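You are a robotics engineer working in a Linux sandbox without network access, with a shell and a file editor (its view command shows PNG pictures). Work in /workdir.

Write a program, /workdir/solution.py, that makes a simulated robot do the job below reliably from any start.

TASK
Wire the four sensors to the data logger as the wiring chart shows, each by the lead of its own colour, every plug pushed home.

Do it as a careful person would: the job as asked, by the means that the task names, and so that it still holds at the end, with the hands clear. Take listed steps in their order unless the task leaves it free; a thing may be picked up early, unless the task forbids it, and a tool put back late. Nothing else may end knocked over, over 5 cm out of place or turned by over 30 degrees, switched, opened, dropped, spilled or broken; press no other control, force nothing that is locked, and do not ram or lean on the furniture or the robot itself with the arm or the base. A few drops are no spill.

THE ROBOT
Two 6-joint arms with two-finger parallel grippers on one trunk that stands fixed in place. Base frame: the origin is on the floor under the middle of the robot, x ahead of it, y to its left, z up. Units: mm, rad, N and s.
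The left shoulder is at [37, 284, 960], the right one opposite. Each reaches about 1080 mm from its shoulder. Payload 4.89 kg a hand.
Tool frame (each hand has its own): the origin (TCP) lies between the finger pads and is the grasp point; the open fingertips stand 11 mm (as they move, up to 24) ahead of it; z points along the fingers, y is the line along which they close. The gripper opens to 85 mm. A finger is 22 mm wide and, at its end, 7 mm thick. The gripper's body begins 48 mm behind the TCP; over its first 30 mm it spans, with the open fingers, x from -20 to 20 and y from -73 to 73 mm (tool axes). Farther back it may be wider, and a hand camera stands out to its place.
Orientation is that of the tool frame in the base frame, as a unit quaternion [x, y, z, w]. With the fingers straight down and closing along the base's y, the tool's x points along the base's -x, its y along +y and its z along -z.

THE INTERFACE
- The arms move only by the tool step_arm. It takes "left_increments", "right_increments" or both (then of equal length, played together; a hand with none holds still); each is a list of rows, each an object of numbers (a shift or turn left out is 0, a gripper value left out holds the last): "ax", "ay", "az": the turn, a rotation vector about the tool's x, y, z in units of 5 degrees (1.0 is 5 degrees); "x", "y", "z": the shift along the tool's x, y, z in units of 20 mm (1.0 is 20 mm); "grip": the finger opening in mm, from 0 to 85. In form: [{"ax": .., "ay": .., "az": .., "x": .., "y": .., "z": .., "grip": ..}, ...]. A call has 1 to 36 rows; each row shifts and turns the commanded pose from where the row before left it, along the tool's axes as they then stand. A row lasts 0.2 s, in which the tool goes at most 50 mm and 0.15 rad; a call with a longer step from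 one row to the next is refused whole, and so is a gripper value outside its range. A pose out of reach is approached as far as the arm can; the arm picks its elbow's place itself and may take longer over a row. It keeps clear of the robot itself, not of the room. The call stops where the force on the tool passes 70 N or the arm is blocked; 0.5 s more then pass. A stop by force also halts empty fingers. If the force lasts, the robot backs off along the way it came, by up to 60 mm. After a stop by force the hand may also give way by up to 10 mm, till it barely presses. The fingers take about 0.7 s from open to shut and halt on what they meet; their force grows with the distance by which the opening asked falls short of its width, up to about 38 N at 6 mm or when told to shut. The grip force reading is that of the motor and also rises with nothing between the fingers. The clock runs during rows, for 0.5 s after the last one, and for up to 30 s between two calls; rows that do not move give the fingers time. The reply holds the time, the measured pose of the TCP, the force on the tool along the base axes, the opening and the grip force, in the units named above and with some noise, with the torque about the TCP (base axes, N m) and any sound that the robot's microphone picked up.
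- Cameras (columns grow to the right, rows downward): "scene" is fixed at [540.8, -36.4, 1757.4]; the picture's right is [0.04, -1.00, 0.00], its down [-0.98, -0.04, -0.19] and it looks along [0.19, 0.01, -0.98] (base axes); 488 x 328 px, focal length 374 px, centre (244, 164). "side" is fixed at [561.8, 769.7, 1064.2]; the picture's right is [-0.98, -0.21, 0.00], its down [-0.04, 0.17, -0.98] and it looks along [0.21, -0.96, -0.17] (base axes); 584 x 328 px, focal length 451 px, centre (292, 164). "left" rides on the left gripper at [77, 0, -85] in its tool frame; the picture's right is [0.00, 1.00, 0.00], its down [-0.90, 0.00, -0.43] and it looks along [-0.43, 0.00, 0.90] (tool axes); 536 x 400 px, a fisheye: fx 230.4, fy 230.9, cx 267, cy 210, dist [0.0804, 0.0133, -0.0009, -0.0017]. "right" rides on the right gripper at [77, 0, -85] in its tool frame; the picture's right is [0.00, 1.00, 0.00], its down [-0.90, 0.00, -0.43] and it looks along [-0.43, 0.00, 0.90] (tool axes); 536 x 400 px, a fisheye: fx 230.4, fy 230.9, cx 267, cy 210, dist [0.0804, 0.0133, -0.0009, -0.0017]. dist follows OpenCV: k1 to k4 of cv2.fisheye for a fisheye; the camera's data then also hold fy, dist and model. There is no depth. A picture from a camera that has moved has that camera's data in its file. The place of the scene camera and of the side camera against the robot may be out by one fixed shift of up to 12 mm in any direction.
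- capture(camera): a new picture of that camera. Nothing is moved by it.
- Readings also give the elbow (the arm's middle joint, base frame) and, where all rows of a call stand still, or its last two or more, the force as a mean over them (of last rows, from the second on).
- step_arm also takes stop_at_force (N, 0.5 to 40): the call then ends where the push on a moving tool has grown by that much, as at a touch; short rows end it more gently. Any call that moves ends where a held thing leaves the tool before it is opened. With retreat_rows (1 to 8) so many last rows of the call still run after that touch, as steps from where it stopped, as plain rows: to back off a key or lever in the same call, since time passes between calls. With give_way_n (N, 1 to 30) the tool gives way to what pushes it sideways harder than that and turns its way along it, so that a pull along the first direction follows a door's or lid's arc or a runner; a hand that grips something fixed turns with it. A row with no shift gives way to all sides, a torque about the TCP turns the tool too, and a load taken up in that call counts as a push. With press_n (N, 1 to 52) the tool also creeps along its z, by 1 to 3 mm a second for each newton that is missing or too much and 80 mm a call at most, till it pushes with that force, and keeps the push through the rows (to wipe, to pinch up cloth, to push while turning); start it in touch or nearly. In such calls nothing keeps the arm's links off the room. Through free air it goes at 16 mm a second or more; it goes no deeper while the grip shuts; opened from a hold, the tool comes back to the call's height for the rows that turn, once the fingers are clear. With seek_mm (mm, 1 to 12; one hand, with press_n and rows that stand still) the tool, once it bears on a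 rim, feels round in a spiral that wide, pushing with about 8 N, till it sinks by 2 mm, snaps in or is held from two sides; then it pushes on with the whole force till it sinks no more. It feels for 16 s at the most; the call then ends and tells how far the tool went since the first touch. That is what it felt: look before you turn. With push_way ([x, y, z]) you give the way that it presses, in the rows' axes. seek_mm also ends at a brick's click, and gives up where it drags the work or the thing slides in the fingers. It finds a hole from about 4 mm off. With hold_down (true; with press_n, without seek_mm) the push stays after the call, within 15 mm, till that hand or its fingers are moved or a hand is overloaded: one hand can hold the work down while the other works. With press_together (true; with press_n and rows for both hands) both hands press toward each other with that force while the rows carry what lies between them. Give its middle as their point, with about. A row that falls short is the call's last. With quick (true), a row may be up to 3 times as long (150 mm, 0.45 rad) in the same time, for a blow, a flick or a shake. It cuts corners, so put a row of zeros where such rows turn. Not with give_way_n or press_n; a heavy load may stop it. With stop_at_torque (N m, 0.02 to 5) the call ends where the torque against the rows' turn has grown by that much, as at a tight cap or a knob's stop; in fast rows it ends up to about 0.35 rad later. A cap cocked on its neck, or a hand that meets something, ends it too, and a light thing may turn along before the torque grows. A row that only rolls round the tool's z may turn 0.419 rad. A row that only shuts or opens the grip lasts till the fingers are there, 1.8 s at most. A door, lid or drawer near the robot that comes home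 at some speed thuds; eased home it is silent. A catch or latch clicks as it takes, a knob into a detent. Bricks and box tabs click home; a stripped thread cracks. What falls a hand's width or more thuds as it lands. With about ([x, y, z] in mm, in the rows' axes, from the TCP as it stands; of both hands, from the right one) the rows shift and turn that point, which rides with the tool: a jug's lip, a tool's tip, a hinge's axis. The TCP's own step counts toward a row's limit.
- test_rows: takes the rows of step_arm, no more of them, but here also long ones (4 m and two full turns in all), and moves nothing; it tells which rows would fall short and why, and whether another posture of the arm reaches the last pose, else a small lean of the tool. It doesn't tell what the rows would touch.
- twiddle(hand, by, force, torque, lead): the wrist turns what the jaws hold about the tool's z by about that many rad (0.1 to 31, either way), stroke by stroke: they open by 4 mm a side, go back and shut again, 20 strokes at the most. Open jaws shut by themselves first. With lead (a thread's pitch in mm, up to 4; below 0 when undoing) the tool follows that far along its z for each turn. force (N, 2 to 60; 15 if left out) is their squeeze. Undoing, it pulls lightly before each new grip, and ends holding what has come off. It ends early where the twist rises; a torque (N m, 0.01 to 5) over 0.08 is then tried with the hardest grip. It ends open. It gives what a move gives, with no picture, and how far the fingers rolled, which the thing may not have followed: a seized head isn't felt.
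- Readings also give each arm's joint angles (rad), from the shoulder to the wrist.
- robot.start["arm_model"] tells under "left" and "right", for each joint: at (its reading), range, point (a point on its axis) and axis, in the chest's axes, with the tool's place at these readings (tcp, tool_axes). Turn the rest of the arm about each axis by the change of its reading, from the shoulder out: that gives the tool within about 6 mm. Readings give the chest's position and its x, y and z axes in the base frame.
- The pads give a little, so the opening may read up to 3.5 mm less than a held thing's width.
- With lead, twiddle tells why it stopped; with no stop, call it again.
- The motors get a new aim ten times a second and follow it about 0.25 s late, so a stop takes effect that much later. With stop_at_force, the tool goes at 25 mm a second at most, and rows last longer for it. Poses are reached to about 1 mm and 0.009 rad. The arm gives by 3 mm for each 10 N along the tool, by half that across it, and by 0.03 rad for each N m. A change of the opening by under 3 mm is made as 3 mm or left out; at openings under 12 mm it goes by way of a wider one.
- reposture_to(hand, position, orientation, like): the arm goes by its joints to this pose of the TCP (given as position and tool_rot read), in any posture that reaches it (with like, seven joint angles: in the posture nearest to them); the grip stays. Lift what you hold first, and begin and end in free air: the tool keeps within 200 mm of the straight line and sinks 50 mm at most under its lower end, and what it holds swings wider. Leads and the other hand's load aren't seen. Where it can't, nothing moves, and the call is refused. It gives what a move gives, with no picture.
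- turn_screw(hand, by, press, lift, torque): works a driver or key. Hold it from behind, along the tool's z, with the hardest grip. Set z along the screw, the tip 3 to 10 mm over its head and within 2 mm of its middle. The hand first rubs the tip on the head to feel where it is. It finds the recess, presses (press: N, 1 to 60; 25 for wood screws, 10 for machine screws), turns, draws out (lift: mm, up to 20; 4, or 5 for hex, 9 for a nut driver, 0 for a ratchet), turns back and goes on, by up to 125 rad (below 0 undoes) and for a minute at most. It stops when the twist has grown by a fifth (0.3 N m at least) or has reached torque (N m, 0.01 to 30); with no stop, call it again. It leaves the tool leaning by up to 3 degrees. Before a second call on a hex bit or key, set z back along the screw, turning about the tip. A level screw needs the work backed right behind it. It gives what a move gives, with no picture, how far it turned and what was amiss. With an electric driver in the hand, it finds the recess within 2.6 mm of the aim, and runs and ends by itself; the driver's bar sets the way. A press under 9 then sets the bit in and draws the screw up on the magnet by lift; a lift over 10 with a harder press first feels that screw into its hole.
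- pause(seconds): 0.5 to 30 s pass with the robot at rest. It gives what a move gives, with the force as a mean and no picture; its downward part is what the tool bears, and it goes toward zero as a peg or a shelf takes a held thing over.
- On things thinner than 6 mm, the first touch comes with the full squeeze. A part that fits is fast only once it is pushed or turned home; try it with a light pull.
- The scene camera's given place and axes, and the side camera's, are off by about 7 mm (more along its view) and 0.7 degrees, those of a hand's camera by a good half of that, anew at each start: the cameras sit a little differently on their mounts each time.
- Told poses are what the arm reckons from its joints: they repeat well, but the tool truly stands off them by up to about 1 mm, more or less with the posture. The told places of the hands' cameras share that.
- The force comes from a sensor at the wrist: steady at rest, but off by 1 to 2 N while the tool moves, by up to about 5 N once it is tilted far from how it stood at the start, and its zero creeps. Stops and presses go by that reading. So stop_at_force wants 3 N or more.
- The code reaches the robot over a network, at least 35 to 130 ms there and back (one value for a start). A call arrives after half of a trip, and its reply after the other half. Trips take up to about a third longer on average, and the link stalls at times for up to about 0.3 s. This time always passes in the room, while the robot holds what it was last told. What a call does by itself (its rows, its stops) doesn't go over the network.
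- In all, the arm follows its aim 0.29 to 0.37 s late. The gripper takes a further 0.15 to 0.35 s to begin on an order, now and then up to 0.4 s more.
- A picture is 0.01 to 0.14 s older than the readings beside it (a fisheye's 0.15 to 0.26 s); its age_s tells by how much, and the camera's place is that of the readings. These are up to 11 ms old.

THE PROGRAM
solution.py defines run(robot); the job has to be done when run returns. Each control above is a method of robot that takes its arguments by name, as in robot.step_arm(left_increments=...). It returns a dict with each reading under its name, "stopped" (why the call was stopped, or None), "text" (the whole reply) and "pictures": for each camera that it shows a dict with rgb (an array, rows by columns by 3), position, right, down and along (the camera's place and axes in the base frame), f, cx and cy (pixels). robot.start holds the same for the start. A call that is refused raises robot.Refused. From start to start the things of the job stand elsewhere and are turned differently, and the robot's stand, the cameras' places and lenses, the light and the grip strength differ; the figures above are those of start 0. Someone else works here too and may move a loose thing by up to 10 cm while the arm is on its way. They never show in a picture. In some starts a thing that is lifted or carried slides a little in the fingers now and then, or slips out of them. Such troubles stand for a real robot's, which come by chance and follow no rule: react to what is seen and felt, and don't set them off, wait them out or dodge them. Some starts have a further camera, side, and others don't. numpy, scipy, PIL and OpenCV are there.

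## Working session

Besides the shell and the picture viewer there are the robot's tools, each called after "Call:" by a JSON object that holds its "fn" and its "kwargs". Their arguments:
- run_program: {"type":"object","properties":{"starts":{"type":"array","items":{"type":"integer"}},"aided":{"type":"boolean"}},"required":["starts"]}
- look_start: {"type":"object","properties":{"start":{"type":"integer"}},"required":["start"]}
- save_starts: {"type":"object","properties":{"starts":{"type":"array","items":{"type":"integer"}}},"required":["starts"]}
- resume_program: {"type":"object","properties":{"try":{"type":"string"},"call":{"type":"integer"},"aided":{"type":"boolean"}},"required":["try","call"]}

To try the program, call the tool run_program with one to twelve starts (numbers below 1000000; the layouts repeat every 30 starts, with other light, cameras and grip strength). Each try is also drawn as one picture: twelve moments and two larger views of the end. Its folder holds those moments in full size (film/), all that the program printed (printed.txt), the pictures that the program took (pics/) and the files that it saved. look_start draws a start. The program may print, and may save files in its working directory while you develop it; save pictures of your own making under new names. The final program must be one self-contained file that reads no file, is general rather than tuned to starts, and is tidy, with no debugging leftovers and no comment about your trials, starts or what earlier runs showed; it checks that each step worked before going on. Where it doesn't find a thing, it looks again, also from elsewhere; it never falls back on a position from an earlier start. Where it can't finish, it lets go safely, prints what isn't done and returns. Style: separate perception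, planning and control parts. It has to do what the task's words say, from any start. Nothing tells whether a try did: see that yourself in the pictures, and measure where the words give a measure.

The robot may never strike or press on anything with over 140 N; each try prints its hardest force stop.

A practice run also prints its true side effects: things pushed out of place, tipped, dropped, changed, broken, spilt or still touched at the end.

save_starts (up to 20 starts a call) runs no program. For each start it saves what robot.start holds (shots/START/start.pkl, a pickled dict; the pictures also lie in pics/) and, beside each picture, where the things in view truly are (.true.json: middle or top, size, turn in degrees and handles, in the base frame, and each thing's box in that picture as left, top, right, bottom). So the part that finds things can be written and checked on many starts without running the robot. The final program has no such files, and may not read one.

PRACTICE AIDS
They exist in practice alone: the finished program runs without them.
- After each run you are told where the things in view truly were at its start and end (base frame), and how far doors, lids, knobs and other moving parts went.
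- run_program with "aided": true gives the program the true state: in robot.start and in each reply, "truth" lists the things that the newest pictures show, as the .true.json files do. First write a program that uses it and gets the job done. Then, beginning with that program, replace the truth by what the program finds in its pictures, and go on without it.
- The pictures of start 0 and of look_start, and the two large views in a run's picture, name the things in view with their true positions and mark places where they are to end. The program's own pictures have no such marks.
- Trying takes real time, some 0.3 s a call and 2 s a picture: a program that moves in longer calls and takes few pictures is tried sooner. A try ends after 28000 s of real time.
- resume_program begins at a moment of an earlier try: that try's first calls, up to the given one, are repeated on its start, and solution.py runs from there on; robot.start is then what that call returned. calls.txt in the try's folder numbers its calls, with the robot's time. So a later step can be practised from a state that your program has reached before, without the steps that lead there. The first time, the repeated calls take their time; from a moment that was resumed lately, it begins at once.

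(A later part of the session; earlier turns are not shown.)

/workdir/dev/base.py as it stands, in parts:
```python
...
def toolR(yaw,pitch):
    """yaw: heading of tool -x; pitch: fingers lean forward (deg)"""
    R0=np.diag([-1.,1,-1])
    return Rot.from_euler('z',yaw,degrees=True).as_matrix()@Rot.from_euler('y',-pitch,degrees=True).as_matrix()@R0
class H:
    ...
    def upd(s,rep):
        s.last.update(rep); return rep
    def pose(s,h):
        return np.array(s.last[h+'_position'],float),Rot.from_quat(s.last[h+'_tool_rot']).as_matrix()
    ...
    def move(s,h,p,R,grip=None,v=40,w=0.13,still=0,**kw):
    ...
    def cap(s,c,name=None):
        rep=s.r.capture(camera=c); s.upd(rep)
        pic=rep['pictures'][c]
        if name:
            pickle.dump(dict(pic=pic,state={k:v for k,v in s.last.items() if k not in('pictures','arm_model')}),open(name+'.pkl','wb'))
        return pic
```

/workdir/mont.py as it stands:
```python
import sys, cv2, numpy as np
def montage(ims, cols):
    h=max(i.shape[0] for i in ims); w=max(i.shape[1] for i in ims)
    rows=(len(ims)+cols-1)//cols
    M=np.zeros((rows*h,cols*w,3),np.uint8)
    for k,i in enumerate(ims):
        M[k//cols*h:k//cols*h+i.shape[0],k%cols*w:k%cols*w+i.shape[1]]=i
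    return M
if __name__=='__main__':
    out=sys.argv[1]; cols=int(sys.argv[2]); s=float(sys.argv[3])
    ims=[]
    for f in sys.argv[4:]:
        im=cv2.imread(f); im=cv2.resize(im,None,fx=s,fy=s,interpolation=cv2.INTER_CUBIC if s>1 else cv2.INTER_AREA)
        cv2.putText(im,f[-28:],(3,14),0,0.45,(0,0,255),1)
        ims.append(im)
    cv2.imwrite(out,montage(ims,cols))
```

View /workdir/v/a.png

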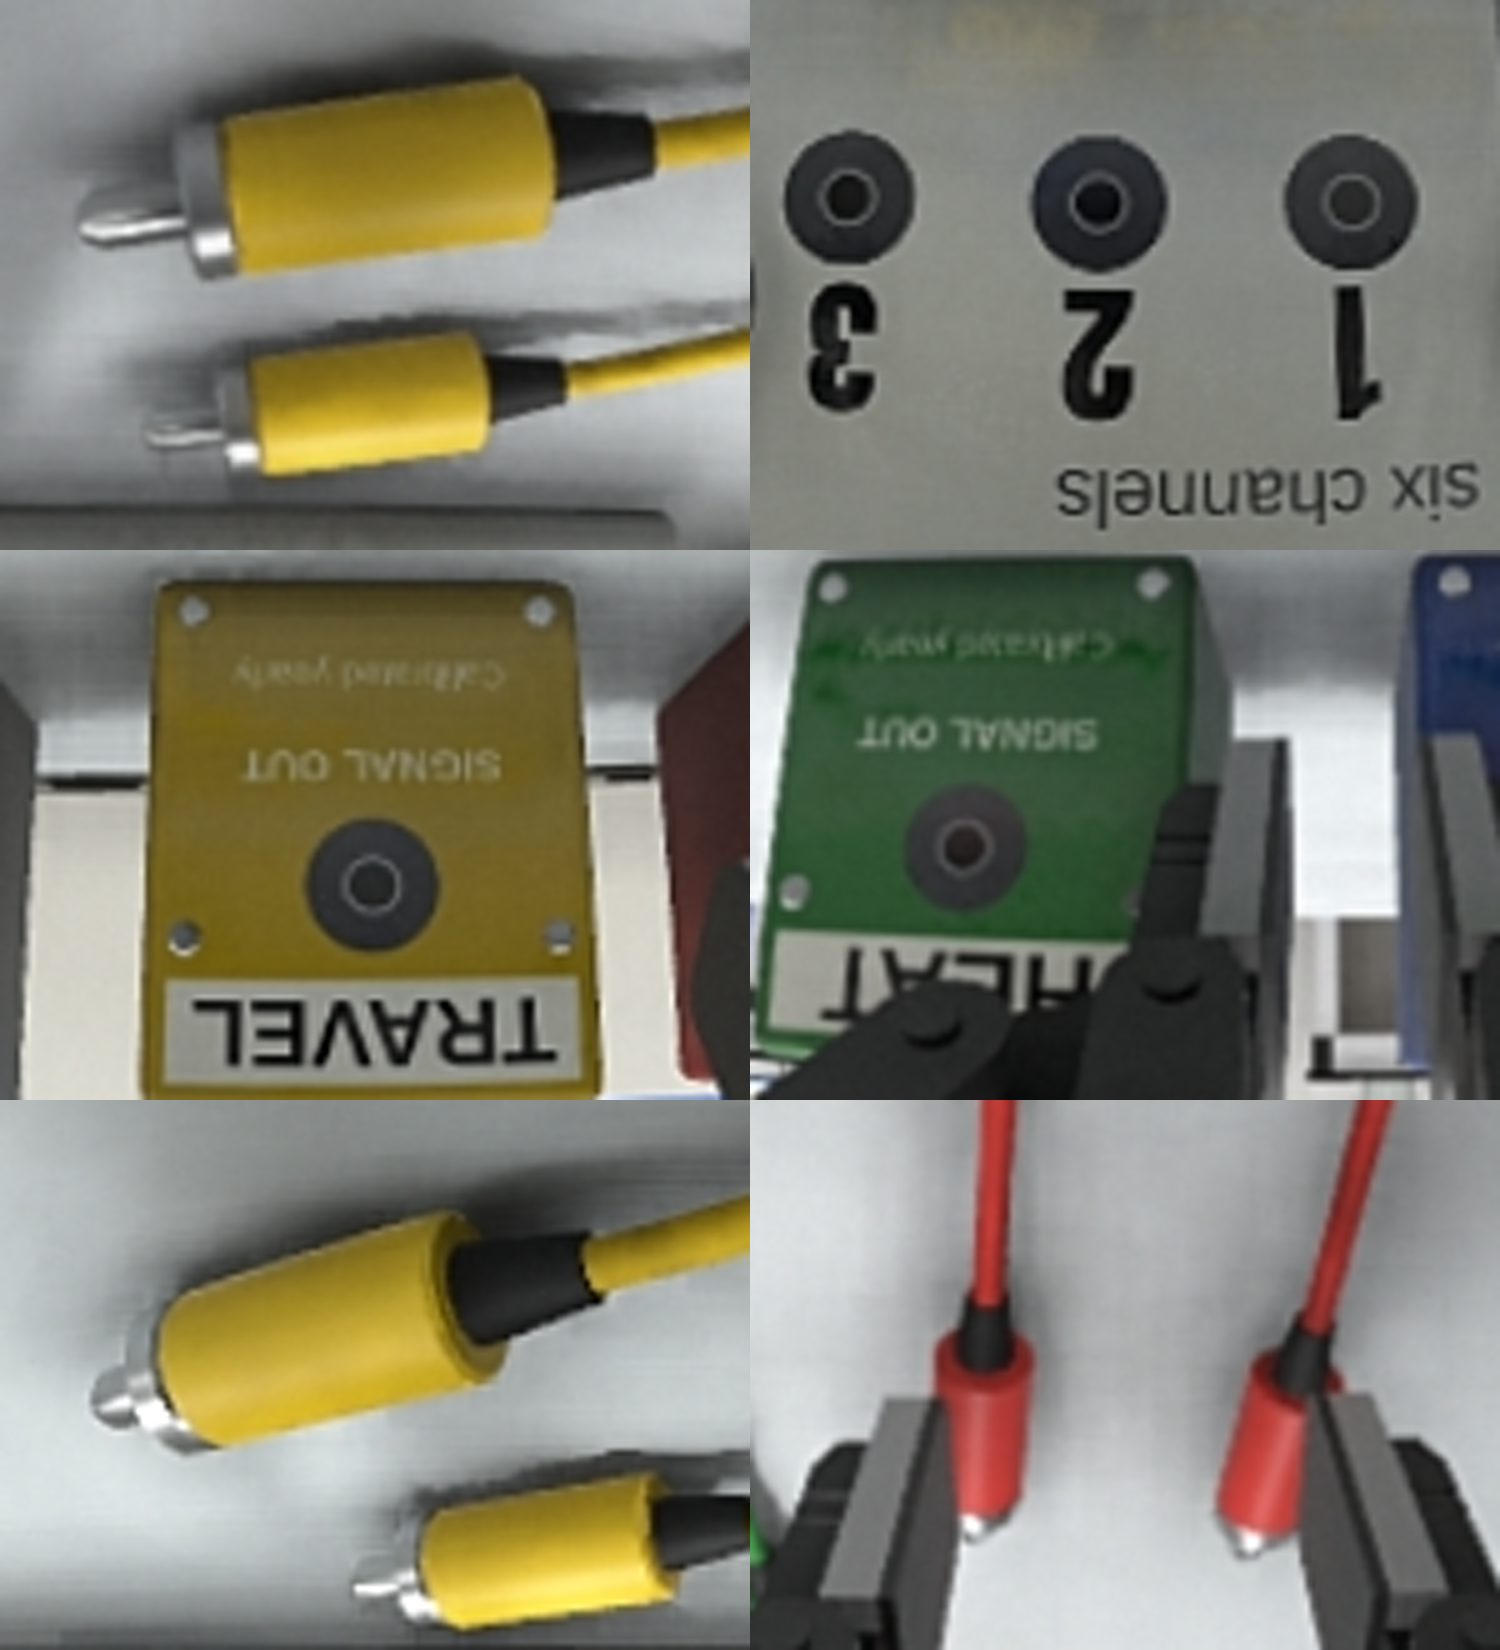

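```bash
cd /workdir; cat > dev/cam.py <<'EOF'
import numpy as np, cv2, json, pickle
def load(png):
    d=json.load(open(png[:-4]+'.json')); d={k:(np.array(v) if isinstance(v,list) else v) for k,v in d.items()}
    d['rgb']=cv2.imread(png)[:,:,::-1].copy(); return d
def project(c,P):
    d=np.asarray(P,float)-c['position']
    x=d@c['right'];y=d@c['down'];z=d@c['along']
    if c.get('model')=='fisheye':
        r=np.hypot(x,y)+1e-9; t=np.arctan2(r,z); k=c['dist']; t2=t*t
        td=t*(1+t2*(k[0]+t2*(k[1]+t2*(k[2]+t2*k[3]))))
        return np.stack([c['cx']+c['f']*td*x/r,c['cy']+c['fy']*td*y/r],-1)
    return np.stack([c['cx']+c['f']*x/z,c['cy']+c['f']*y/z],-1)
def ray(c,uv):
    uv=np.asarray(uv,float)
    x=(uv[...,0]-c['cx'])/c['f']; y=(uv[...,1]-c['cy'])/c.get('fy',c['f'])
    if c.get('model')=='fisheye':
        td=np.hypot(x,y)+1e-9;t=td.copy();k=c['dist']
        for _ in range(12):
            t2=t*t;t=td/(1+t2*(k[0]+t2*(k[1]+t2*(k[2]+t2*k[3]))))
        x,y,z=np.sin(t)*x/td,np.sin(t)*y/td,np.cos(t)
    else: z=np.ones_like(x)
    d=x[...,None]*c['right']+y[...,None]*c['down']+z[...,None]*c['along']
    return d/np.linalg.norm(d,axis=-1,keepdims=True)
def rect(c,o,u,v,w,h,s):
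    a,b=np.meshgrid(np.arange(w)*s,np.arange(h)*s)
    P=np.array(o,float)+a[...,None]*np.array(u,float)+b[...,None]*np.array(v,float)
    m=project(c,P).astype(np.float32)
    return cv2.remap(c['rgb'],m[...,0],m[...,1],cv2.INTER_LINEAR)
def tri(obs):
    A=np.zeros((3,3));b=np.zeros(3)
    for c,uv in obs:
        d=ray(c,uv);M=np.eye(3)-np.outer(d,d);A+=M;b+=M@c['position']
    P=np.linalg.solve(A,b)
    return P,[np.round(project(c,P)-uv,1) for c,uv in obs]
EOF
python3 - <<'EOF'
import sys; sys.path.insert(0,'dev')
from cam import *
P='runs/003_start0/pics/'
L=lambda n:load(P+n+'.png')
print(tri([(L('032_left'),(314.9,259.9)),(L('029_left'),(158,254)),(L('027_left'),(183,220))]))
print(tri([(L('032_left'),(427,256)),(L('029_left'),(284,256.6)),(L('027_left'),(278,220))]))
print(tri([(L('010_right'),(269,250)),(L('008_right'),(268,252)),(L('016_right'),(361,165)),(L('006_right'),(269,218))]))
ims=[]
for n in ['006_right','008_right','016_right','014_right','027_left','029_left','032_left']:
    ims.append(rect(L(n),[880,260,860],[0,-1,0],[0,0,-1],1500,300,0.42))
cv2.imwrite('v/a.png',np.vstack(ims)[:,:,::-1])
EOF
```

```text
(array([850.15434711,  60.98239359, 785.07997905]), [array([ 0.2, -1. ]), array([-0.8,  0.6]), array([0.4, 0.4])])
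(array([849.01425394, 149.44849073, 785.54771173]), [array([ 0.6, -1.6]), array([-0.7,  0.9]), array([0.1, 0.7])])
(array([850.0149083 , -39.98384379, 779.32129317]), [array([-0. , -0.5]), array([1.3, 1.6]), array([ 0.5, -1.8]), array([-1.2,  0.9])])
```

View /workdir/v/a.png

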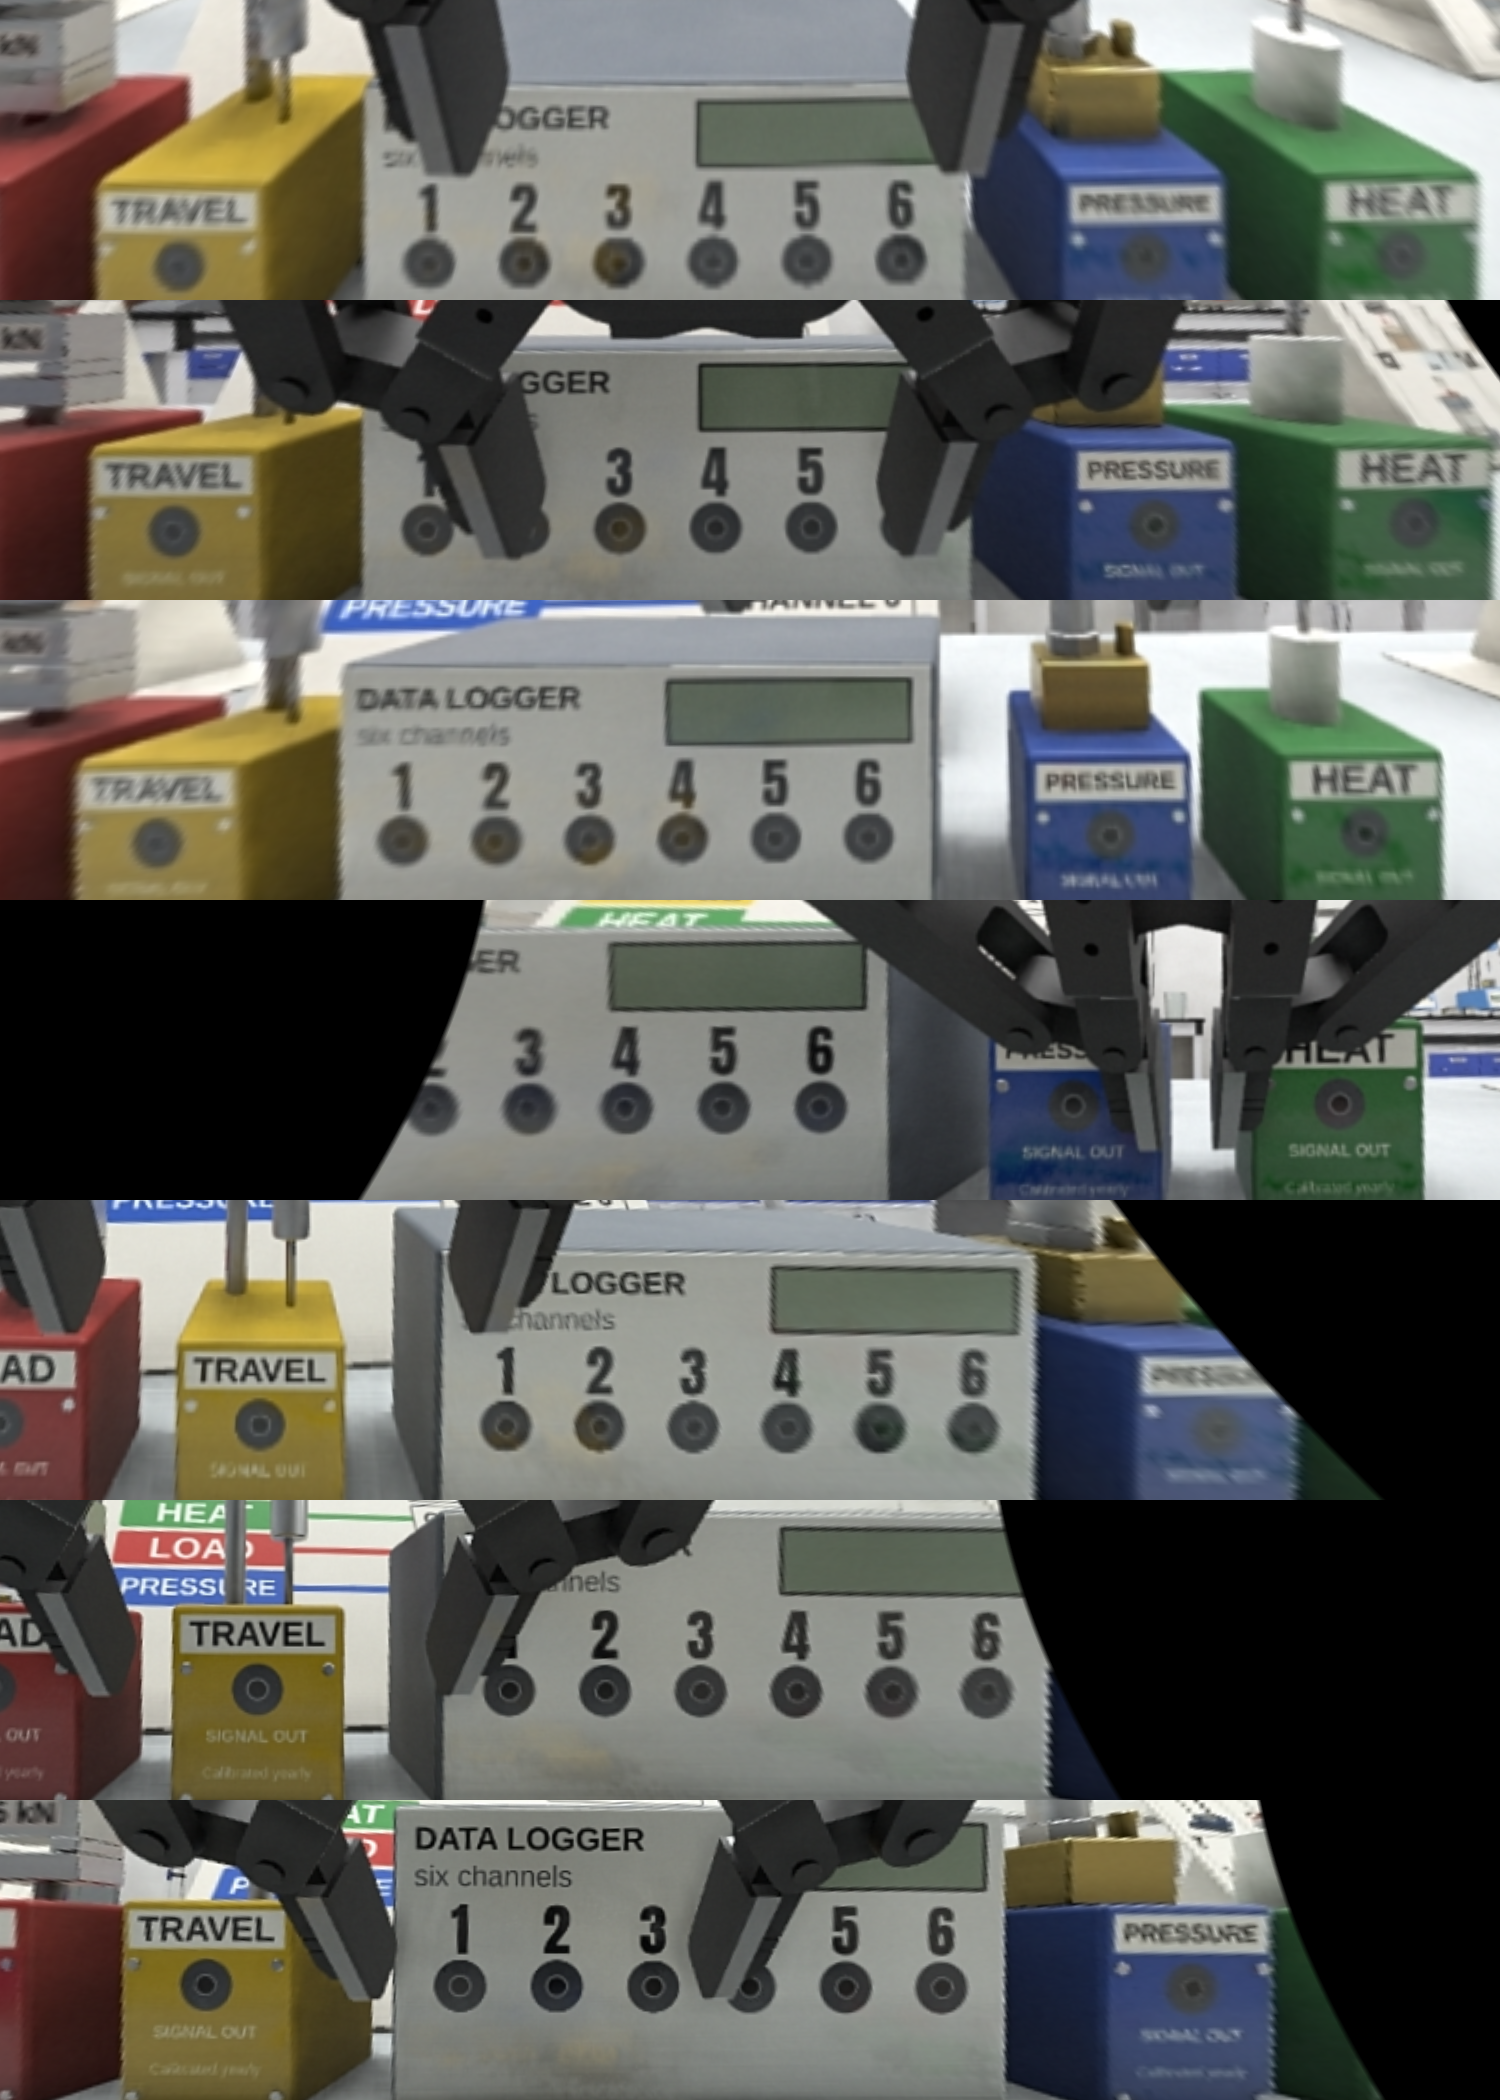

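```bash
cd /workdir; cat > dev/e2.py <<'EOF'
def unit(yaw): return np.array([np.cos(np.radians(yaw)),np.sin(np.radians(yaw)),0])
def show(rep,h): print('   ',{k.replace(h+'_',''):v for k,v in rep.items() if k.startswith(h) and 'joint' not in k and 'elbow' not in k}, [l for l in rep['text'].split('\n') if not l.startswith(('left','right','chest','t:'))])
def truth(h,cam='scene'):
    rep=h.r.capture(camera=cam)
    for t in rep['truth']:
        if 'plug' in t['name']: print('      ',t['name'],t['centre'],t['yaw'],t['tilt'],t['foot_top_z'])
    return rep['truth']
def run(robot):
    h=H(robot)
    pitch=20; yaw=-72; c=np.array([769,-5,747.]); d=unit(yaw)
    R=toolR(yaw,pitch)
    corner=c-11*d+[0,0,-6.5]
    tcp=corner-R@np.array([11,0,24.])
    h.move('right',[550,-400,1050],toolR(0,0))
    h.move('left',tcp+[0,0,100],R,grip=30,still=2); h.cap('left','a0')
    h.move('left',tcp+[0,0,30],R,still=2); h.cap('left','a1')
    h.move('left',tcp+[0,0,5],R,still=2)
    rep=h.move('left',tcp+[0,0,-4],R,v=1,stop_at_force=4); show(rep,'left')
    rep=h.upd(robot.pause(seconds=0.5)); show(rep,'left')
    p,_=h.pose('left')
    rep=h.move('left',p+[0,0,1.5],R,still=2); show(rep,'left')
    h.cap('left','a2')
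    rep=h.upd(robot.step_arm(left_increments=[dict(grip=0)])); show(rep,'left')
    h.cap('left','a3'); truth(h,'left')
    p,_=h.pose('left')
    rep=h.move('left',p+[0,0,60],R,v=20); show(rep,'left')
    h.cap('left','a4'); truth(h)
    S=np.array([850,61,782.]); R=toolR(0,pitch)
    off=R@np.array([11,0,24.])+np.array([11+25,0,6.5])
    rep=h.move('left',S-off+[-40,0,20],R,v=20,still=2); show(rep,'left')
    h.cap('left','a5'); truth(h)
    rep=h.move('left',S-off+[-8,0,0],R,v=20,still=2); show(rep,'left')
    h.cap('left','a6'); truth(h)
    h.move('right',[790,-150,900],toolR(80,40),grip=85)
    h.move('right',[810,-80,830],toolR(80,40),grip=85,still=2); h.cap('right','b0')
    rep=h.move('left',S-off+[14,0,0],R,v=1,stop_at_force=4); show(rep,'left')
    h.cap('right','b1'); h.cap('left','a7'); truth(h)
    way=R.T@[1,0,0]
    rep=h.upd(robot.step_arm(left_increments=[{}]*5,press_n=25,push_way=list(way),seek_mm=4)); show(rep,'left')
    h.cap('right','b2'); h.cap('left','a8'); truth(h)
    rep=h.upd(robot.step_arm(left_increments=[dict(grip=24)])); show(rep,'left')
    p,_=h.pose('left')
    rep=h.move('left',p-R[:,2]*60,R,v=20); show(rep,'left')
    h.cap('right','b3'); h.cap('left','a9'); truth(h)
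EOF
cat dev/base.py dev/e2.py > solution.py
```

```text
(no output)
```

Call:
{"fn": "run_program", "kwargs": {"starts": [0], "aided": true}}

```text
start 0: the program ran to its end; ended at 38 s after 38 calls; force stops 0; side effects: none; picture: runs/004_start0/film.png
truly, at the start (base frame, mm): red lead middle [681.0, -321.0, 743.0]; red plug middle [675.0, -203.0, 747.0], turned -1.0 degrees; red plug middle [717.0, -208.0, 747.0], turned 172.0 degrees; yellow lead middle [752.0, 112.0, 743.0]; yellow plug middle [769.0, -5.0, 747.0], turned 19.0 degrees; yellow plug middle [808.0, 8.0, 747.0], turned -170.0 degrees; blue lead middle [648.0, 111.0, 743.0]; blue plug middle [639.0, -6.0, 747.0], turned 7.0 degrees; blue plug middle [680.0, -2.0, 747.0], turned -176.0 degrees; green lead middle [783.0, -268.0, 743.0]; green plug middle [754.0, -154.0, 747.0], turned 19.0 degrees; green plug middle [796.0, -151.0, 747.0], turned -177.0 degrees
truly, at the end (base frame, mm): red lead middle [681.0, -321.0, 743.0]; red plug middle [675.0, -203.0, 747.0], turned -1.0 degrees; red plug middle [717.0, -208.0, 747.0], turned 172.0 degrees; yellow lead middle [736.0, 96.0, 756.0]; yellow plug middle [834.0, 60.0, 786.0], turned 82.0 degrees; yellow plug middle [810.0, 10.0, 746.0], turned 28.0 degrees; blue lead middle [648.0, 111.0, 743.0]; blue plug middle [639.0, -6.0, 747.0], turned 7.0 degrees; blue plug middle [680.0, -2.0, 747.0], turned -174.0 degrees; green lead middle [783.0, -268.0, 743.0]; green plug middle [754.0, -154.0, 747.0], turned 19.0 degrees; green plug middle [796.0, -151.0, 747.0], turned -177.0 degrees; wiring chart middle [1073.0, 81.0, 873.0], turned -86.0 degrees; black sieve middle [825.0, 445.0, 756.0], turned -110.0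 degrees; sieve lid middle [710.0, 445.0, 754.0], turned -90.0 degrees; cell head middle [800.0, -500.0, 765.0], turned -90.0 degrees
far along as the tool got"]
       red plug [675.0, -203.0, 747.0] -1.0 90 [740.0, 754.0]
       red plug [717.0, -208.0, 747.0] 172.0 90 [740.0, 754.0]
       yellow plug [825.0, 60.0, 782.0] 89.0 90 [773.0, 791.0]
       yellow plug [810.0, 10.0, 746.0] 28.0 90 [737.0, 755.0]
       blue plug [639.0, -6.0, 747.0] 7.0 90 [740.0, 754.0]
       blue plug [680.0, -2.0, 747.0] -174.0 90 [740.0, 754.0]
       green plug [754.0, -154.0, 747.0] 19.0 90 [740.0, 754.0]
       green plug [796.0, -151.0, 747.0] -177.0 90 [740.0, 754.0]
    {'position': [826.0, 59.6, 807.1], 'tool_rot': [-0.001, 0.99, -0.004, 0.143], 'ft_force': [-3.2, 0.0, 1.1], 'mean force': [-8.27, -0.07, 0.97], 'wrist_torque': [-0.05, 0.11, -0.02], 'opening': 12.3, 'grip_force': 37.8} ['the left tool went since the first touch: [10.4, -0.2, 4.9]', 'heard: snap', 'stopped in row 5 (left hand): it sank and bears again, or is held from two sides; the commanded pose is now the measured one']
       red plug [675.0, -203.0, 747.0] -1.0 90 [740.0, 754.0]
       red plug [717.0, -208.0, 747.0] 172.0 90 [740.0, 754.0]
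       yellow plug [834.0, 60.0, 786.0] 82.0 87 [776.0, 797.0]
       yellow plug [810.0, 10.0, 746.0] 28.0 90 [737.0, 755.0]
       blue plug [639.0, -6.0, 747.0] 7.0 90 [740.0, 754.0]
       blue plug [680.0, -2.0, 747.0] -174.0 90 [740.0, 754.0]
       green plug [754.0, -154.0, 747.0] 19.0 90 [740.0, 754.0]
       green plug [796.0, -151.0, 747.0] -177.0 90 [740.0, 754.0]
    {'position': [825.8, 59.6, 807.3], 'tool_rot': [-0.001, 0.99, -0.004, 0.144], 'ft_force': [0.3, 0.2, -0.3], 'mean force': [-0.45, 0.0, -0.08], 'wrist_torque': [-0.03, 0.05, -0.01], 'opening': 24.4, 'grip_force': 0.1} []
t=37.8 move left [805.28  59.6  863.68] err [ 0.32  0.   -1.18] [-0.11 -0.15 -0.02] F [0.1, 0.1, 0.1] open 24.4 None []
    {'position': [805.6, 59.6, 862.5], 'tool_rot': [0.0, 0.985, -0.001, 0.175], 'ft_force': [0.1, 0.1, 0.1], 'wrist_torque': [-0.01, 0.04, -0.01], 'opening': 24.4, 'grip_force': 0.0} []
       red plug [675.0, -203.0, 747.0] -1.0 90 [740.0, 754.0]
       red plug [717.0, -208.0, 747.0] 172.0 90 [740.0, 754.0]
       yellow plug [834.0, 60.0, 786.0] 82.0 87 [776.0, 797.0]
       yellow plug [810.0, 10.0, 746.0] 28.0 90 [737.0, 755.0]
       blue plug [639.0, -6.0, 747.0] 7.0 90 [740.0, 754.0]
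       blue plug [680.0, -2.0, 747.0] -174.0 90 [740.0, 754.0]
       green plug [754.0, -154.0, 747.0] 19.0 90 [740.0, 754.0]
       green plug [796.0, -151.0, 747.0] -177.0 90 [740.0, 754.0]
```

```bash
cd /workdir; grep -v "^       \(red\|blue\|green\)" runs/004_start0/printed.txt; cd runs/004_start0/pics; rm 000*; python3 /workdir/mont.py /workdir/v/a.png 3 1 *_left.png *_right.png
```

```text
t=1.8 move right [ 550. -400. 1050.] err [ 0.5 -0.2  0.1] [0.23 0.   0.  ] F [0.2, -0.2, -0.5] open 85.1 None []
t=4.9 move left [766.26   3.44 866.81] err [ 0.24  0.46 -0.21] [-0.02 -0.17  0.29] F [-0.5, 0.1, -0.4] open 29.7 None []
t=6.5 move left [766.26   3.44 796.81] err [-0.26 -0.14  0.99] [ 0.05  0.01 -0.16] F [-0.4, 0.0, 0.3] open 29.7 None []
t=7.9 move left [766.26   3.44 771.81] err [-0.26 -0.44 -0.31] [ 0.05  0.01 -0.16] F [-0.1, -0.4, -0.4] open 29.7 None []
t=10.4 move left [766.26   3.44 762.81] err [0.14 0.36 2.69] [ 0.05  0.01 -0.16] F [-0.1, 0.0, 1.2] open 29.7 stopped in row 9 (left hand): the force on the tool changed by as much as was asked; the commanded pose now lies on the row's line, as far along as the tool got []
    {'position': [766.4, 3.8, 765.5], 'tool_rot': [0.58, 0.796, -0.102, 0.14], 'ft_force': [-0.1, 0.0, 1.2], 'wrist_torque': [0.03, 0.02, -0.01], 'opening': 29.7, 'grip_force': 0.0} ["stopped in row 9 (left hand): the force on the tool changed by as much as was asked; the commanded pose now lies on the row's line, as far along as the tool got"]
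    {'position': [766.4, 3.7, 765.5], 'tool_rot': [0.58, 0.796, -0.102, 0.14], 'ft_force': [-0.3, 0.4, 0.3], 'mean force': [-0.26, 0.17, 0.54], 'wrist_torque': [-0.02, -0.02, -0.01], 'opening': 29.7, 'grip_force': 0.0} []
t=12.8 move left [766.4   3.7 767. ] err [-0.1  0.  -0.6] [-0.04 -0.01  0.26] F [0.0, -0.1, -0.4] open 29.7 None []
    {'position': [766.3, 3.7, 766.4], 'tool_rot': [0.577, 0.798, -0.102, 0.141], 'ft_force': [0.0, -0.1, -0.4], 'mean force': [-0.09, 0.03, -0.32], 'wrist_torque': [0.01, 0.01, -0.03], 'opening': 29.7, 'grip_force': 0.0} []
    {'position': [766.3, 3.9, 766.3], 'tool_rot': [0.577, 0.798, -0.104, 0.142], 'ft_force': [0.0, -0.1, -0.1], 'mean force': [0.03, -0.08, -0.23], 'wrist_torque': [0.0, -0.04, -0.01], 'opening': 13.6, 'grip_force': 38.6} []
       yellow plug [770.0, -4.0, 747.0] 18.0 90 [740.0, 754.0]
       yellow plug [808.0, 8.0, 747.0] -170.0 90 [740.0, 754.0]
t=15.8 move left [766.3   3.9 826.3] err [-0.4 -0.2  0.2] [ 0.21  0.04 -0.15] F [-0.3, 0.1, -0.8] open 13.6 None []
    {'position': [765.9, 3.7, 826.5], 'tool_rot': [0.58, 0.796, -0.101, 0.139], 'ft_force': [-0.3, 0.1, -0.8], 'wrist_torque': [-0.01, -0.04, -0.03], 'opening': 13.6, 'grip_force': 37.9} []
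       yellow plug [770.0, -4.0, 807.0] 10.0 89 [799.0, 814.0]
       yellow plug [811.0, 9.0, 746.0] 18.0 90 [737.0, 755.0]
t=19.0 move left [776.13  61.   821.81] err [0.27 0.4  0.39] [0.05 0.08 0.36] F [0.3, -0.3, -0.2] open 12.8 None []
    {'position': [776.4, 61.4, 822.2], 'tool_rot': [-0.003, 0.985, 0.001, 0.173], 'ft_force': [0.3, -0.3, -0.2], 'mean force': [0.3, -0.07, -0.29], 'wrist_torque': [0.05, 0.06, 0.02], 'opening': 12.8, 'grip_force': 37.9} []
       yellow plug [786.0, 61.0, 802.0] 89.0 89 [793.0, 811.0]
       yellow plug [809.0, 9.0, 747.0] 28.0 90 [738.0, 755.0]
t=20.7 move left [808.13  61.   801.81] err [-0.03 -0.7   0.29] [-0.23 -0.15 -0.04] F [0.4, 0.0, -0.3] open 12.8 None []
    {'position': [808.1, 60.3, 802.1], 'tool_rot': [0.0, 0.985, -0.002, 0.175], 'ft_force': [0.4, 0.0, -0.3], 'mean force': [0.61, -0.25, -0.28], 'wrist_torque': [-0.02, 0.07, 0.0], 'opening': 12.8, 'grip_force': 37.8} []
       yellow plug [818.0, 60.0, 782.0] 90.0 90 [773.0, 791.0]
       yellow plug [810.0, 10.0, 746.0] 28.0 90 [738.0, 755.0]
t=23.9 move right [ 790. -150.  900.] err [-0.2  0.2  0.4] [-0.22  0.29 -0.  ] F [1.7, -1.2, -0.6] open 85.1 None []
t=25.7 move right [810. -80. 830.] err [  5.3 -10.7  23.2] [-0.85 -4.37 -1.82] F [-0.4, -24.2, 38.9] open 84.0 None []
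t=28.7 move left [830.13  61.   801.81] err [-14.53  -1.2    0.49] [-0.11 -0.04 -0.02] F [-2.4, 0.5, 1.3] open 12.3 stopped in row 12 (left hand): the force on the tool changed by as much as was asked; the commanded pose now lies on the row's line, as far along as the tool got []
    {'position': [815.6, 59.8, 802.3], 'tool_rot': [0.0, 0.985, -0.001, 0.174], 'ft_force': [-2.4, 0.5, 1.3], 'wrist_torque': [-0.02, 0.08, 0.02], 'opening': 12.3, 'grip_force': 37.4} ["stopped in row 12 (left hand): the force on the tool changed by as much as was asked; the commanded pose now lies on the row's line, as far along as the tool got"]
       yellow plug [825.0, 60.0, 782.0] 89.0 90 [773.0, 791.0]
       yellow plug [810.0, 10.0, 746.0] 28.0 90 [737.0, 755.0]
    {'position': [826.0, 59.6, 807.1], 'tool_rot': [-0.001, 0.99, -0.004, 0.143], 'ft_force': [-3.2, 0.0, 1.1], 'mean force': [-8.27, -0.07, 0.97], 'wrist_torque': [-0.05, 0.11, -0.02], 'opening': 12.3, 'grip_force': 37.8} ['the left tool went since the first touch: [10.4, -0.2, 4.9]', 'heard: snap', 'stopped in row 5 (left hand): it sank and bears again, or is held from two sides; the commanded pose is now the measured one']
       yellow plug [834.0, 60.0, 786.0] 82.0 87 [776.0, 797.0]
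       yellow plug [810.0, 10.0, 746.0] 28.0 90 [737.0, 755.0]
    {'position': [825.8, 59.6, 807.3], 'tool_rot': [-0.001, 0.99, -0.004, 0.144], 'ft_force': [0.3, 0.2, -0.3], 'mean force': [-0.45, 0.0, -0.08], 'wrist_torque': [-0.03, 0.05, -0.01], 'opening': 24.4, 'grip_force': 0.1} []
t=37.8 move left [805.28  59.6  863.68] err [ 0.32  0.   -1.18] [-0.11 -0.15 -0.02] F [0.1, 0.1, 0.1] open 24.4 None []
    {'position': [805.6, 59.6, 862.5], 'tool_rot': [0.0, 0.985, -0.001, 0.175], 'ft_force': [0.1, 0.1, 0.1], 'wrist_torque': [-0.01, 0.04, -0.01], 'opening': 24.4, 'grip_force': 0.0} []
       yellow plug [834.0, 60.0, 786.0] 82.0 87 [776.0, 797.0]
       yellow plug [810.0, 10.0, 746.0] 28.0 90 [737.0, 755.0]
```

View /workdir/v/a.png

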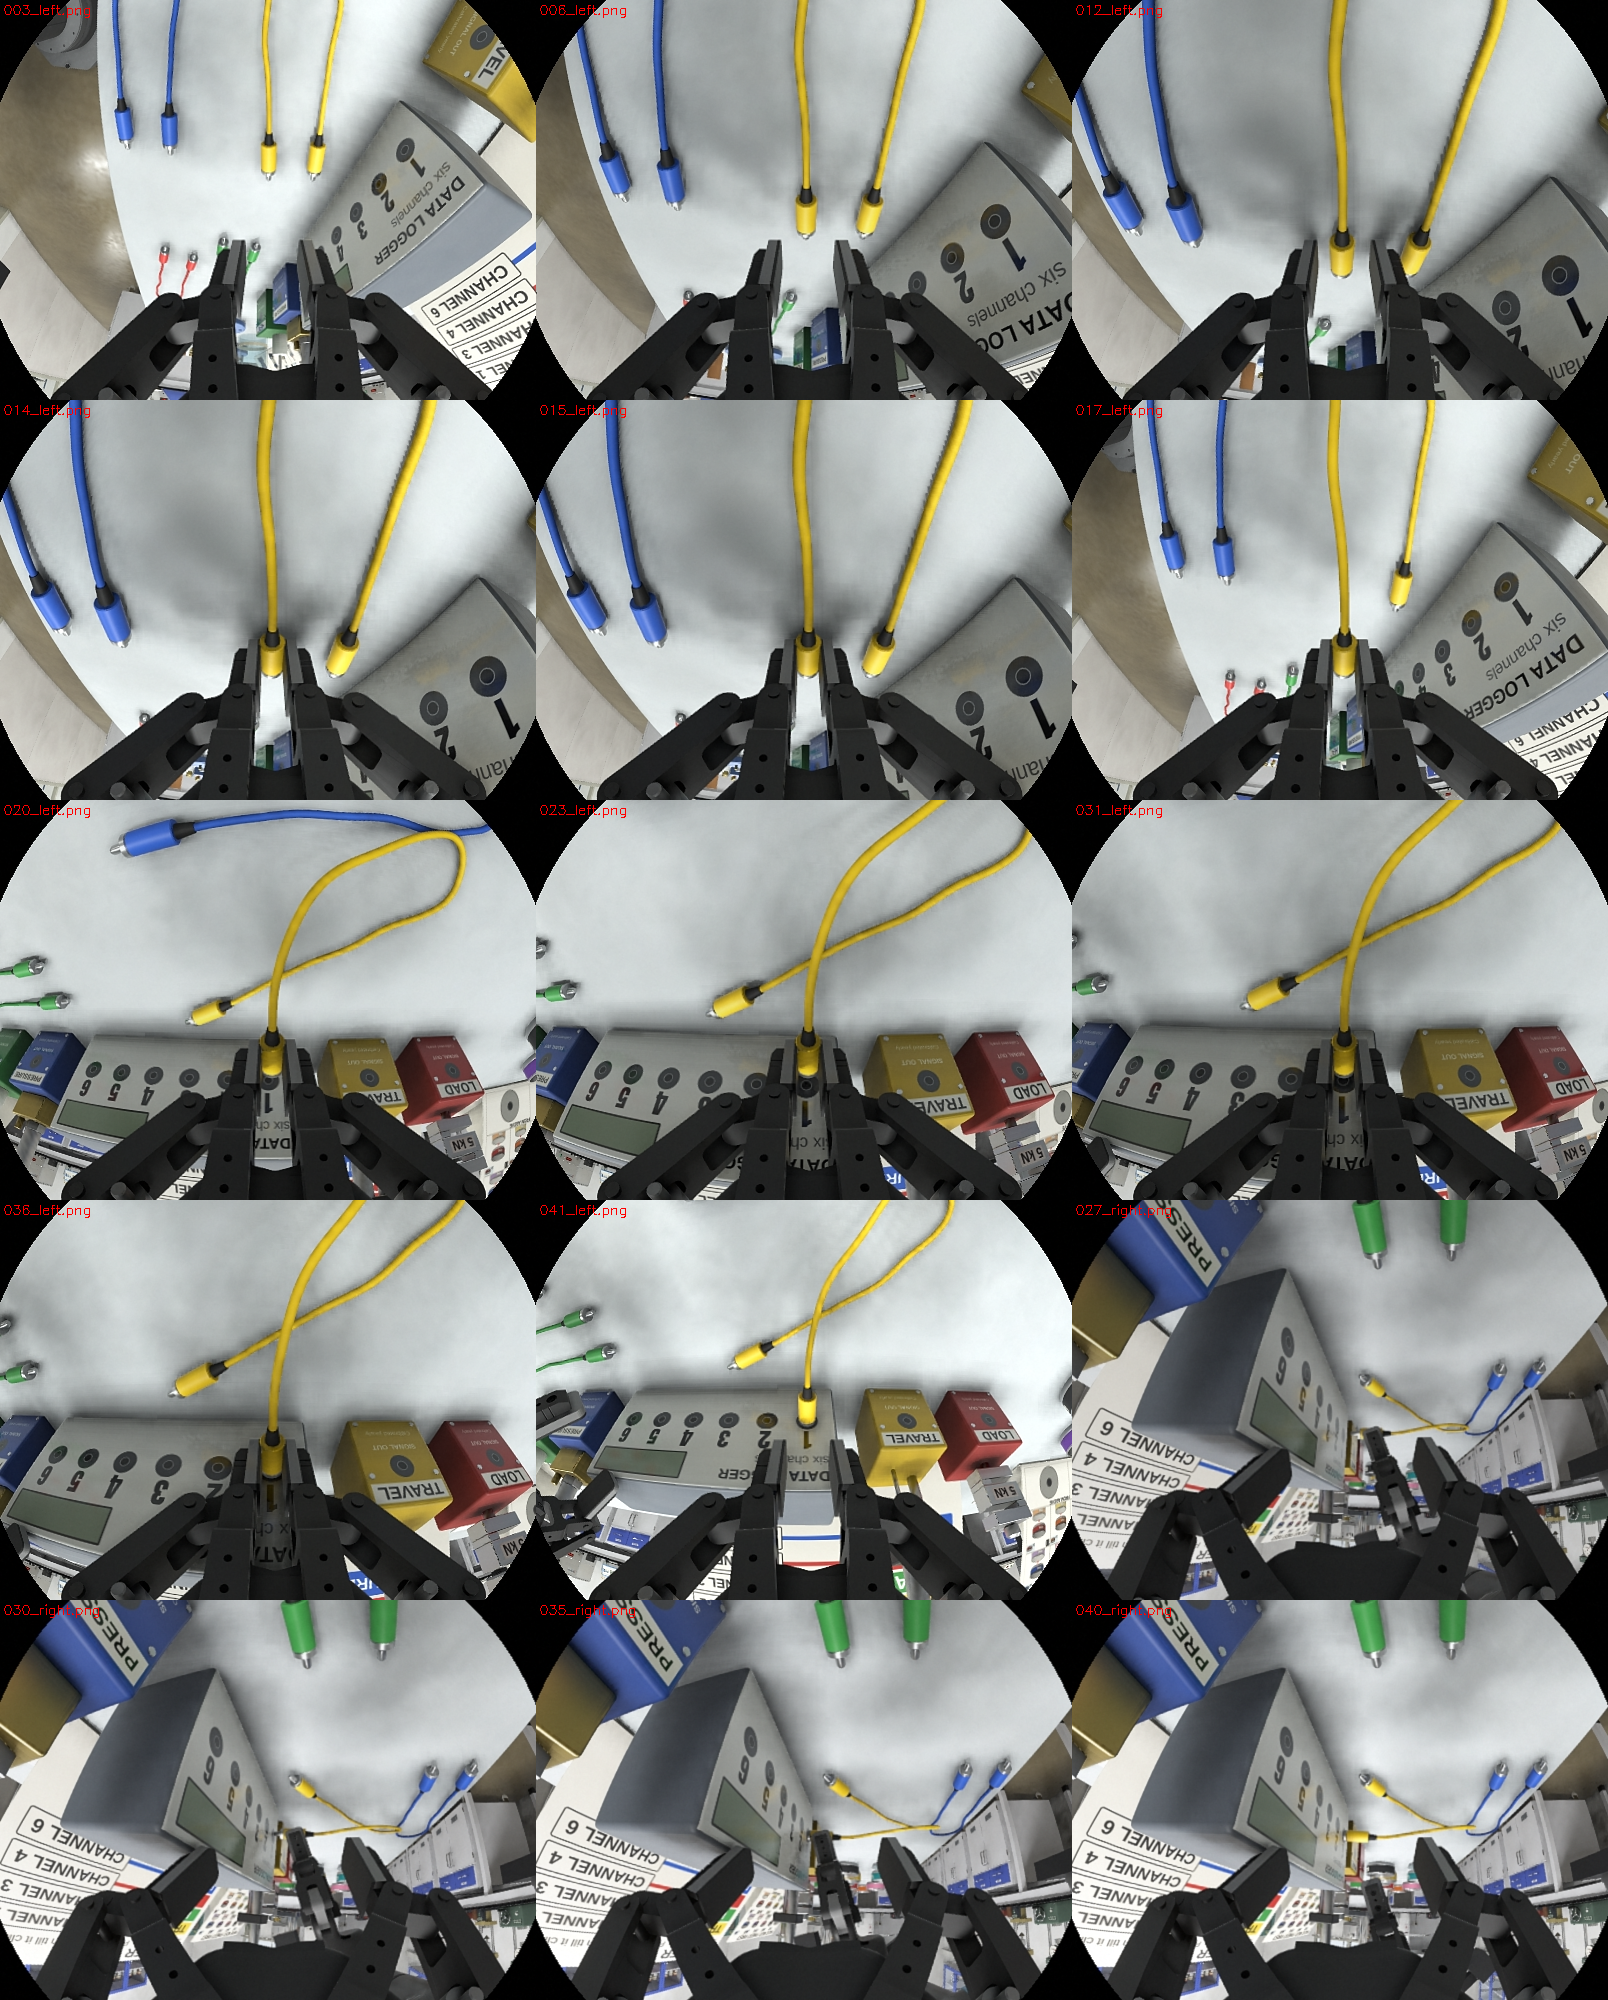

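```bash
cd /workdir; cat runs/004_start0/calls.txt | sed -n 15,24p; cat > dev/e3.py <<'EOF'
def extra(rep): return [l for l in rep['text'].split('\n') if not l.startswith(('left','right','chest','t:'))]
def truth(h,cam='left'):
    rep=h.r.capture(camera=cam)
    for t in rep['truth']:
        if 'yellow plug' in t['name'] and t['centre'][2]>760: print('      ',t['name'],t['centre'],t['yaw'],t['tilt'],t['foot_top_z'])
    return rep['truth']
def run(robot):
    h=H(robot)
    R=toolR(0,20)
    import builtins
    base=np.array([812,60.5,805.])
    def q(p,**kw):
        rows=h.rows('left',np.array(p,float),R,v=kw.pop('v',10))+[{}]*kw.pop('still',2)
        rep=h.upd(robot.step_arm(left_increments=rows,**kw)); return rep
    def line(rep): 
        print(np.array(rep['left_position'])-base,np.round(np.degrees(Rot.from_matrix(h.pose('left')[1]@R.T).as_rotvec()),1),rep.get('left_mean force'),rep['left_wrist_torque'],rep['left_opening'],extra(rep))
    q(base); q(base); truth(h)
    # slow push
    rows=lambda d: [dict(zip('xyz',map(float,R.T@np.array(d)/20)))]+[{}]*3
    for i in range(20):
        rep=h.upd(robot.step_arm(left_increments=rows([1,0,0]))); line(rep)
    truth(h)
    for i in range(16):
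        rep=h.upd(robot.step_arm(left_increments=rows([-1.5,0,0]))); line(rep)
    truth(h)
    for off in [(0,1),(0,2),(0,3),(0,-1),(0,-2),(0,-3),(1,0),(2,0),(3,0),(-1,0),(-2,0),(-3,0)]:
        print('OFF',off)
        p=base+[0,*off]; q(p); rep=q(p); line(rep)
        rep=h.upd(robot.step_arm(left_increments=rows([6,0,0]))); line(rep)
        rep=h.upd(robot.step_arm(left_increments=rows([2,0,0]))); line(rep)
        rep=h.upd(robot.step_arm(left_increments=rows([-8,0,0])))
    truth(h)
EOF
cat dev/base.py dev/e3.py > solution.py
python3 - <<'EOF'
import json
for s in range(10):
  for ss in (s,s+30):
    T={}
    for c in ['scene','left','right','side']:
        for t in json.load(open(f'shots/{ss}/pics/000_{c}.true.json'))['things']:
            T[(t['name'],tuple(t['centre']))]=t
    print(ss,' | '.join(f"{k[0][0]} {int(k[1][0])},{int(k[1][1])},{int(k[1][2])}" for k,t in sorted(T.items()) if 'plug' in k[0]))
EOF
```

```text
15 15.9 s capture
16 15.9 s capture
17 19.0 s step_arm
18 19.1 s capture
19 19.1 s capture
20 20.7 s step_arm
21 20.7 s capture
22 20.8 s capture
23 23.9 s step_arm
24 25.7 s step_arm
0 b 639,-6,747 | b 680,-2,747 | g 754,-154,747 | g 796,-151,747 | r 675,-203,747 | r 717,-208,747 | y 769,-5,747 | y 808,8,747
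30 b 639,-6,747 | b 680,-2,747 | g 754,-154,747 | g 796,-151,747 | r 675,-203,747 | r 717,-208,747 | y 769,-5,747 | y 808,8,747
1 b 674,147,747 | b 714,157,747 | g 788,-140,747 | g 821,-161,747 | r 646,-133,747 | r 687,-120,747 | y 739,42,747 | y 778,26,747
31 b 674,147,747 | b 714,157,747 | g 788,-140,747 | g 821,-161,747 | r 646,-133,747 | r 687,-120,747 | y 739,42,747 | y 778,26,747
2 b 799,-51,747 | b 838,-35,747 | g 822,-210,747 | g 863,-202,747 | r 724,-236,747 | r 765,-225,747 | y 837,72,747 | y 878,81,747
32 b 799,-51,747 | b 838,-35,747 | g 822,-210,747 | g 863,-202,747 | r 724,-236,747 | r 765,-225,747 | y 837,72,747 | y 878,81,747
3 b 668,202,747 | b 709,195,747 | g 766,-19,747 | g 800,5,747 | r 659,-10,747 | r 700,-17,747 | y 782,145,747 | y 822,134,747
33 b 668,202,747 | b 709,195,747 | g 766,-19,747 | g 800,5,747 | r 659,-10,747 | r 700,-17,747 | y 782,145,747 | y 822,134,747
4 b 704,-17,747 | b 745,-23,747 | g 744,-98,747 | g 780,-119,747 | r 705,-196,747 | r 746,-189,747 | y 793,43,747 | y 833,56,747
34 b 704,-17,747 | b 745,-23,747 | g 744,-98,747 | g 780,-119,747 | r 705,-196,747 | r 746,-189,747 | y 793,43,747 | y 833,56,747
5 b 721,75,747 | b 763,79,747 | g 812,-232,746 | g 849,-228,746 | r 723,-253,747 | r 753,-243,747 | y 817,77,747 | y 857,65,747
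35 b 721,75,747 | b 763,79,747 | g 812,-232,746 | g 849,-228,746 | r 723,-253,747 | r 753,-243,747 | y 817,77,747 | y 857,65,747
6 b 675,93,747 | b 710,66,747 | g 769,-47,747 | g 808,-31,747 | r 658,-64,747 | r 697,-47,747 | y 771,75,747 | y 814,85,747
36 b 675,93,747 | b 710,66,747 | g 769,-47,747 | g 808,-31,747 | r 658,-64,747 | r 697,-47,747 | y 771,75,747 | y 814,85,747
7 b 686,77,747 | b 728,72,747 | g 764,-22,747 | g 802,-4,747 | r 662,-64,746 | r 700,-82,746 | y 773,119,747 | y 810,101,747
37 b 686,77,747 | b 728,72,747 | g 764,-22,747 | g 802,-4,747 | r 662,-64,746 | r 700,-82,746 | y 773,119,747 | y 810,101,747
8 b 638,42,747 | b 680,40,747 | g 743,-155,747 | g 784,-147,747 | r 660,-39,747 | r 701,-51,747 | y 739,73,747 | y 780,82,747
38 b 638,42,747 | b 680,40,747 | g 743,-155,747 | g 784,-147,747 | r 660,-39,747 | r 701,-51,747 | y 739,73,747 | y 780,82,747
9 b 645,103,747 | b 687,100,747 | g 769,-34,747 | g 810,-26,747 | r 641,-88,747 | r 682,-94,747 | y 766,58,747 | y 808,63,747
39 b 645,103,747 | b 687,100,747 | g 769,-34,747 | g 810,-26,747 | r 641,-88,747 | r 682,-94,747 | y 766,58,747 | y 808,63,747
```

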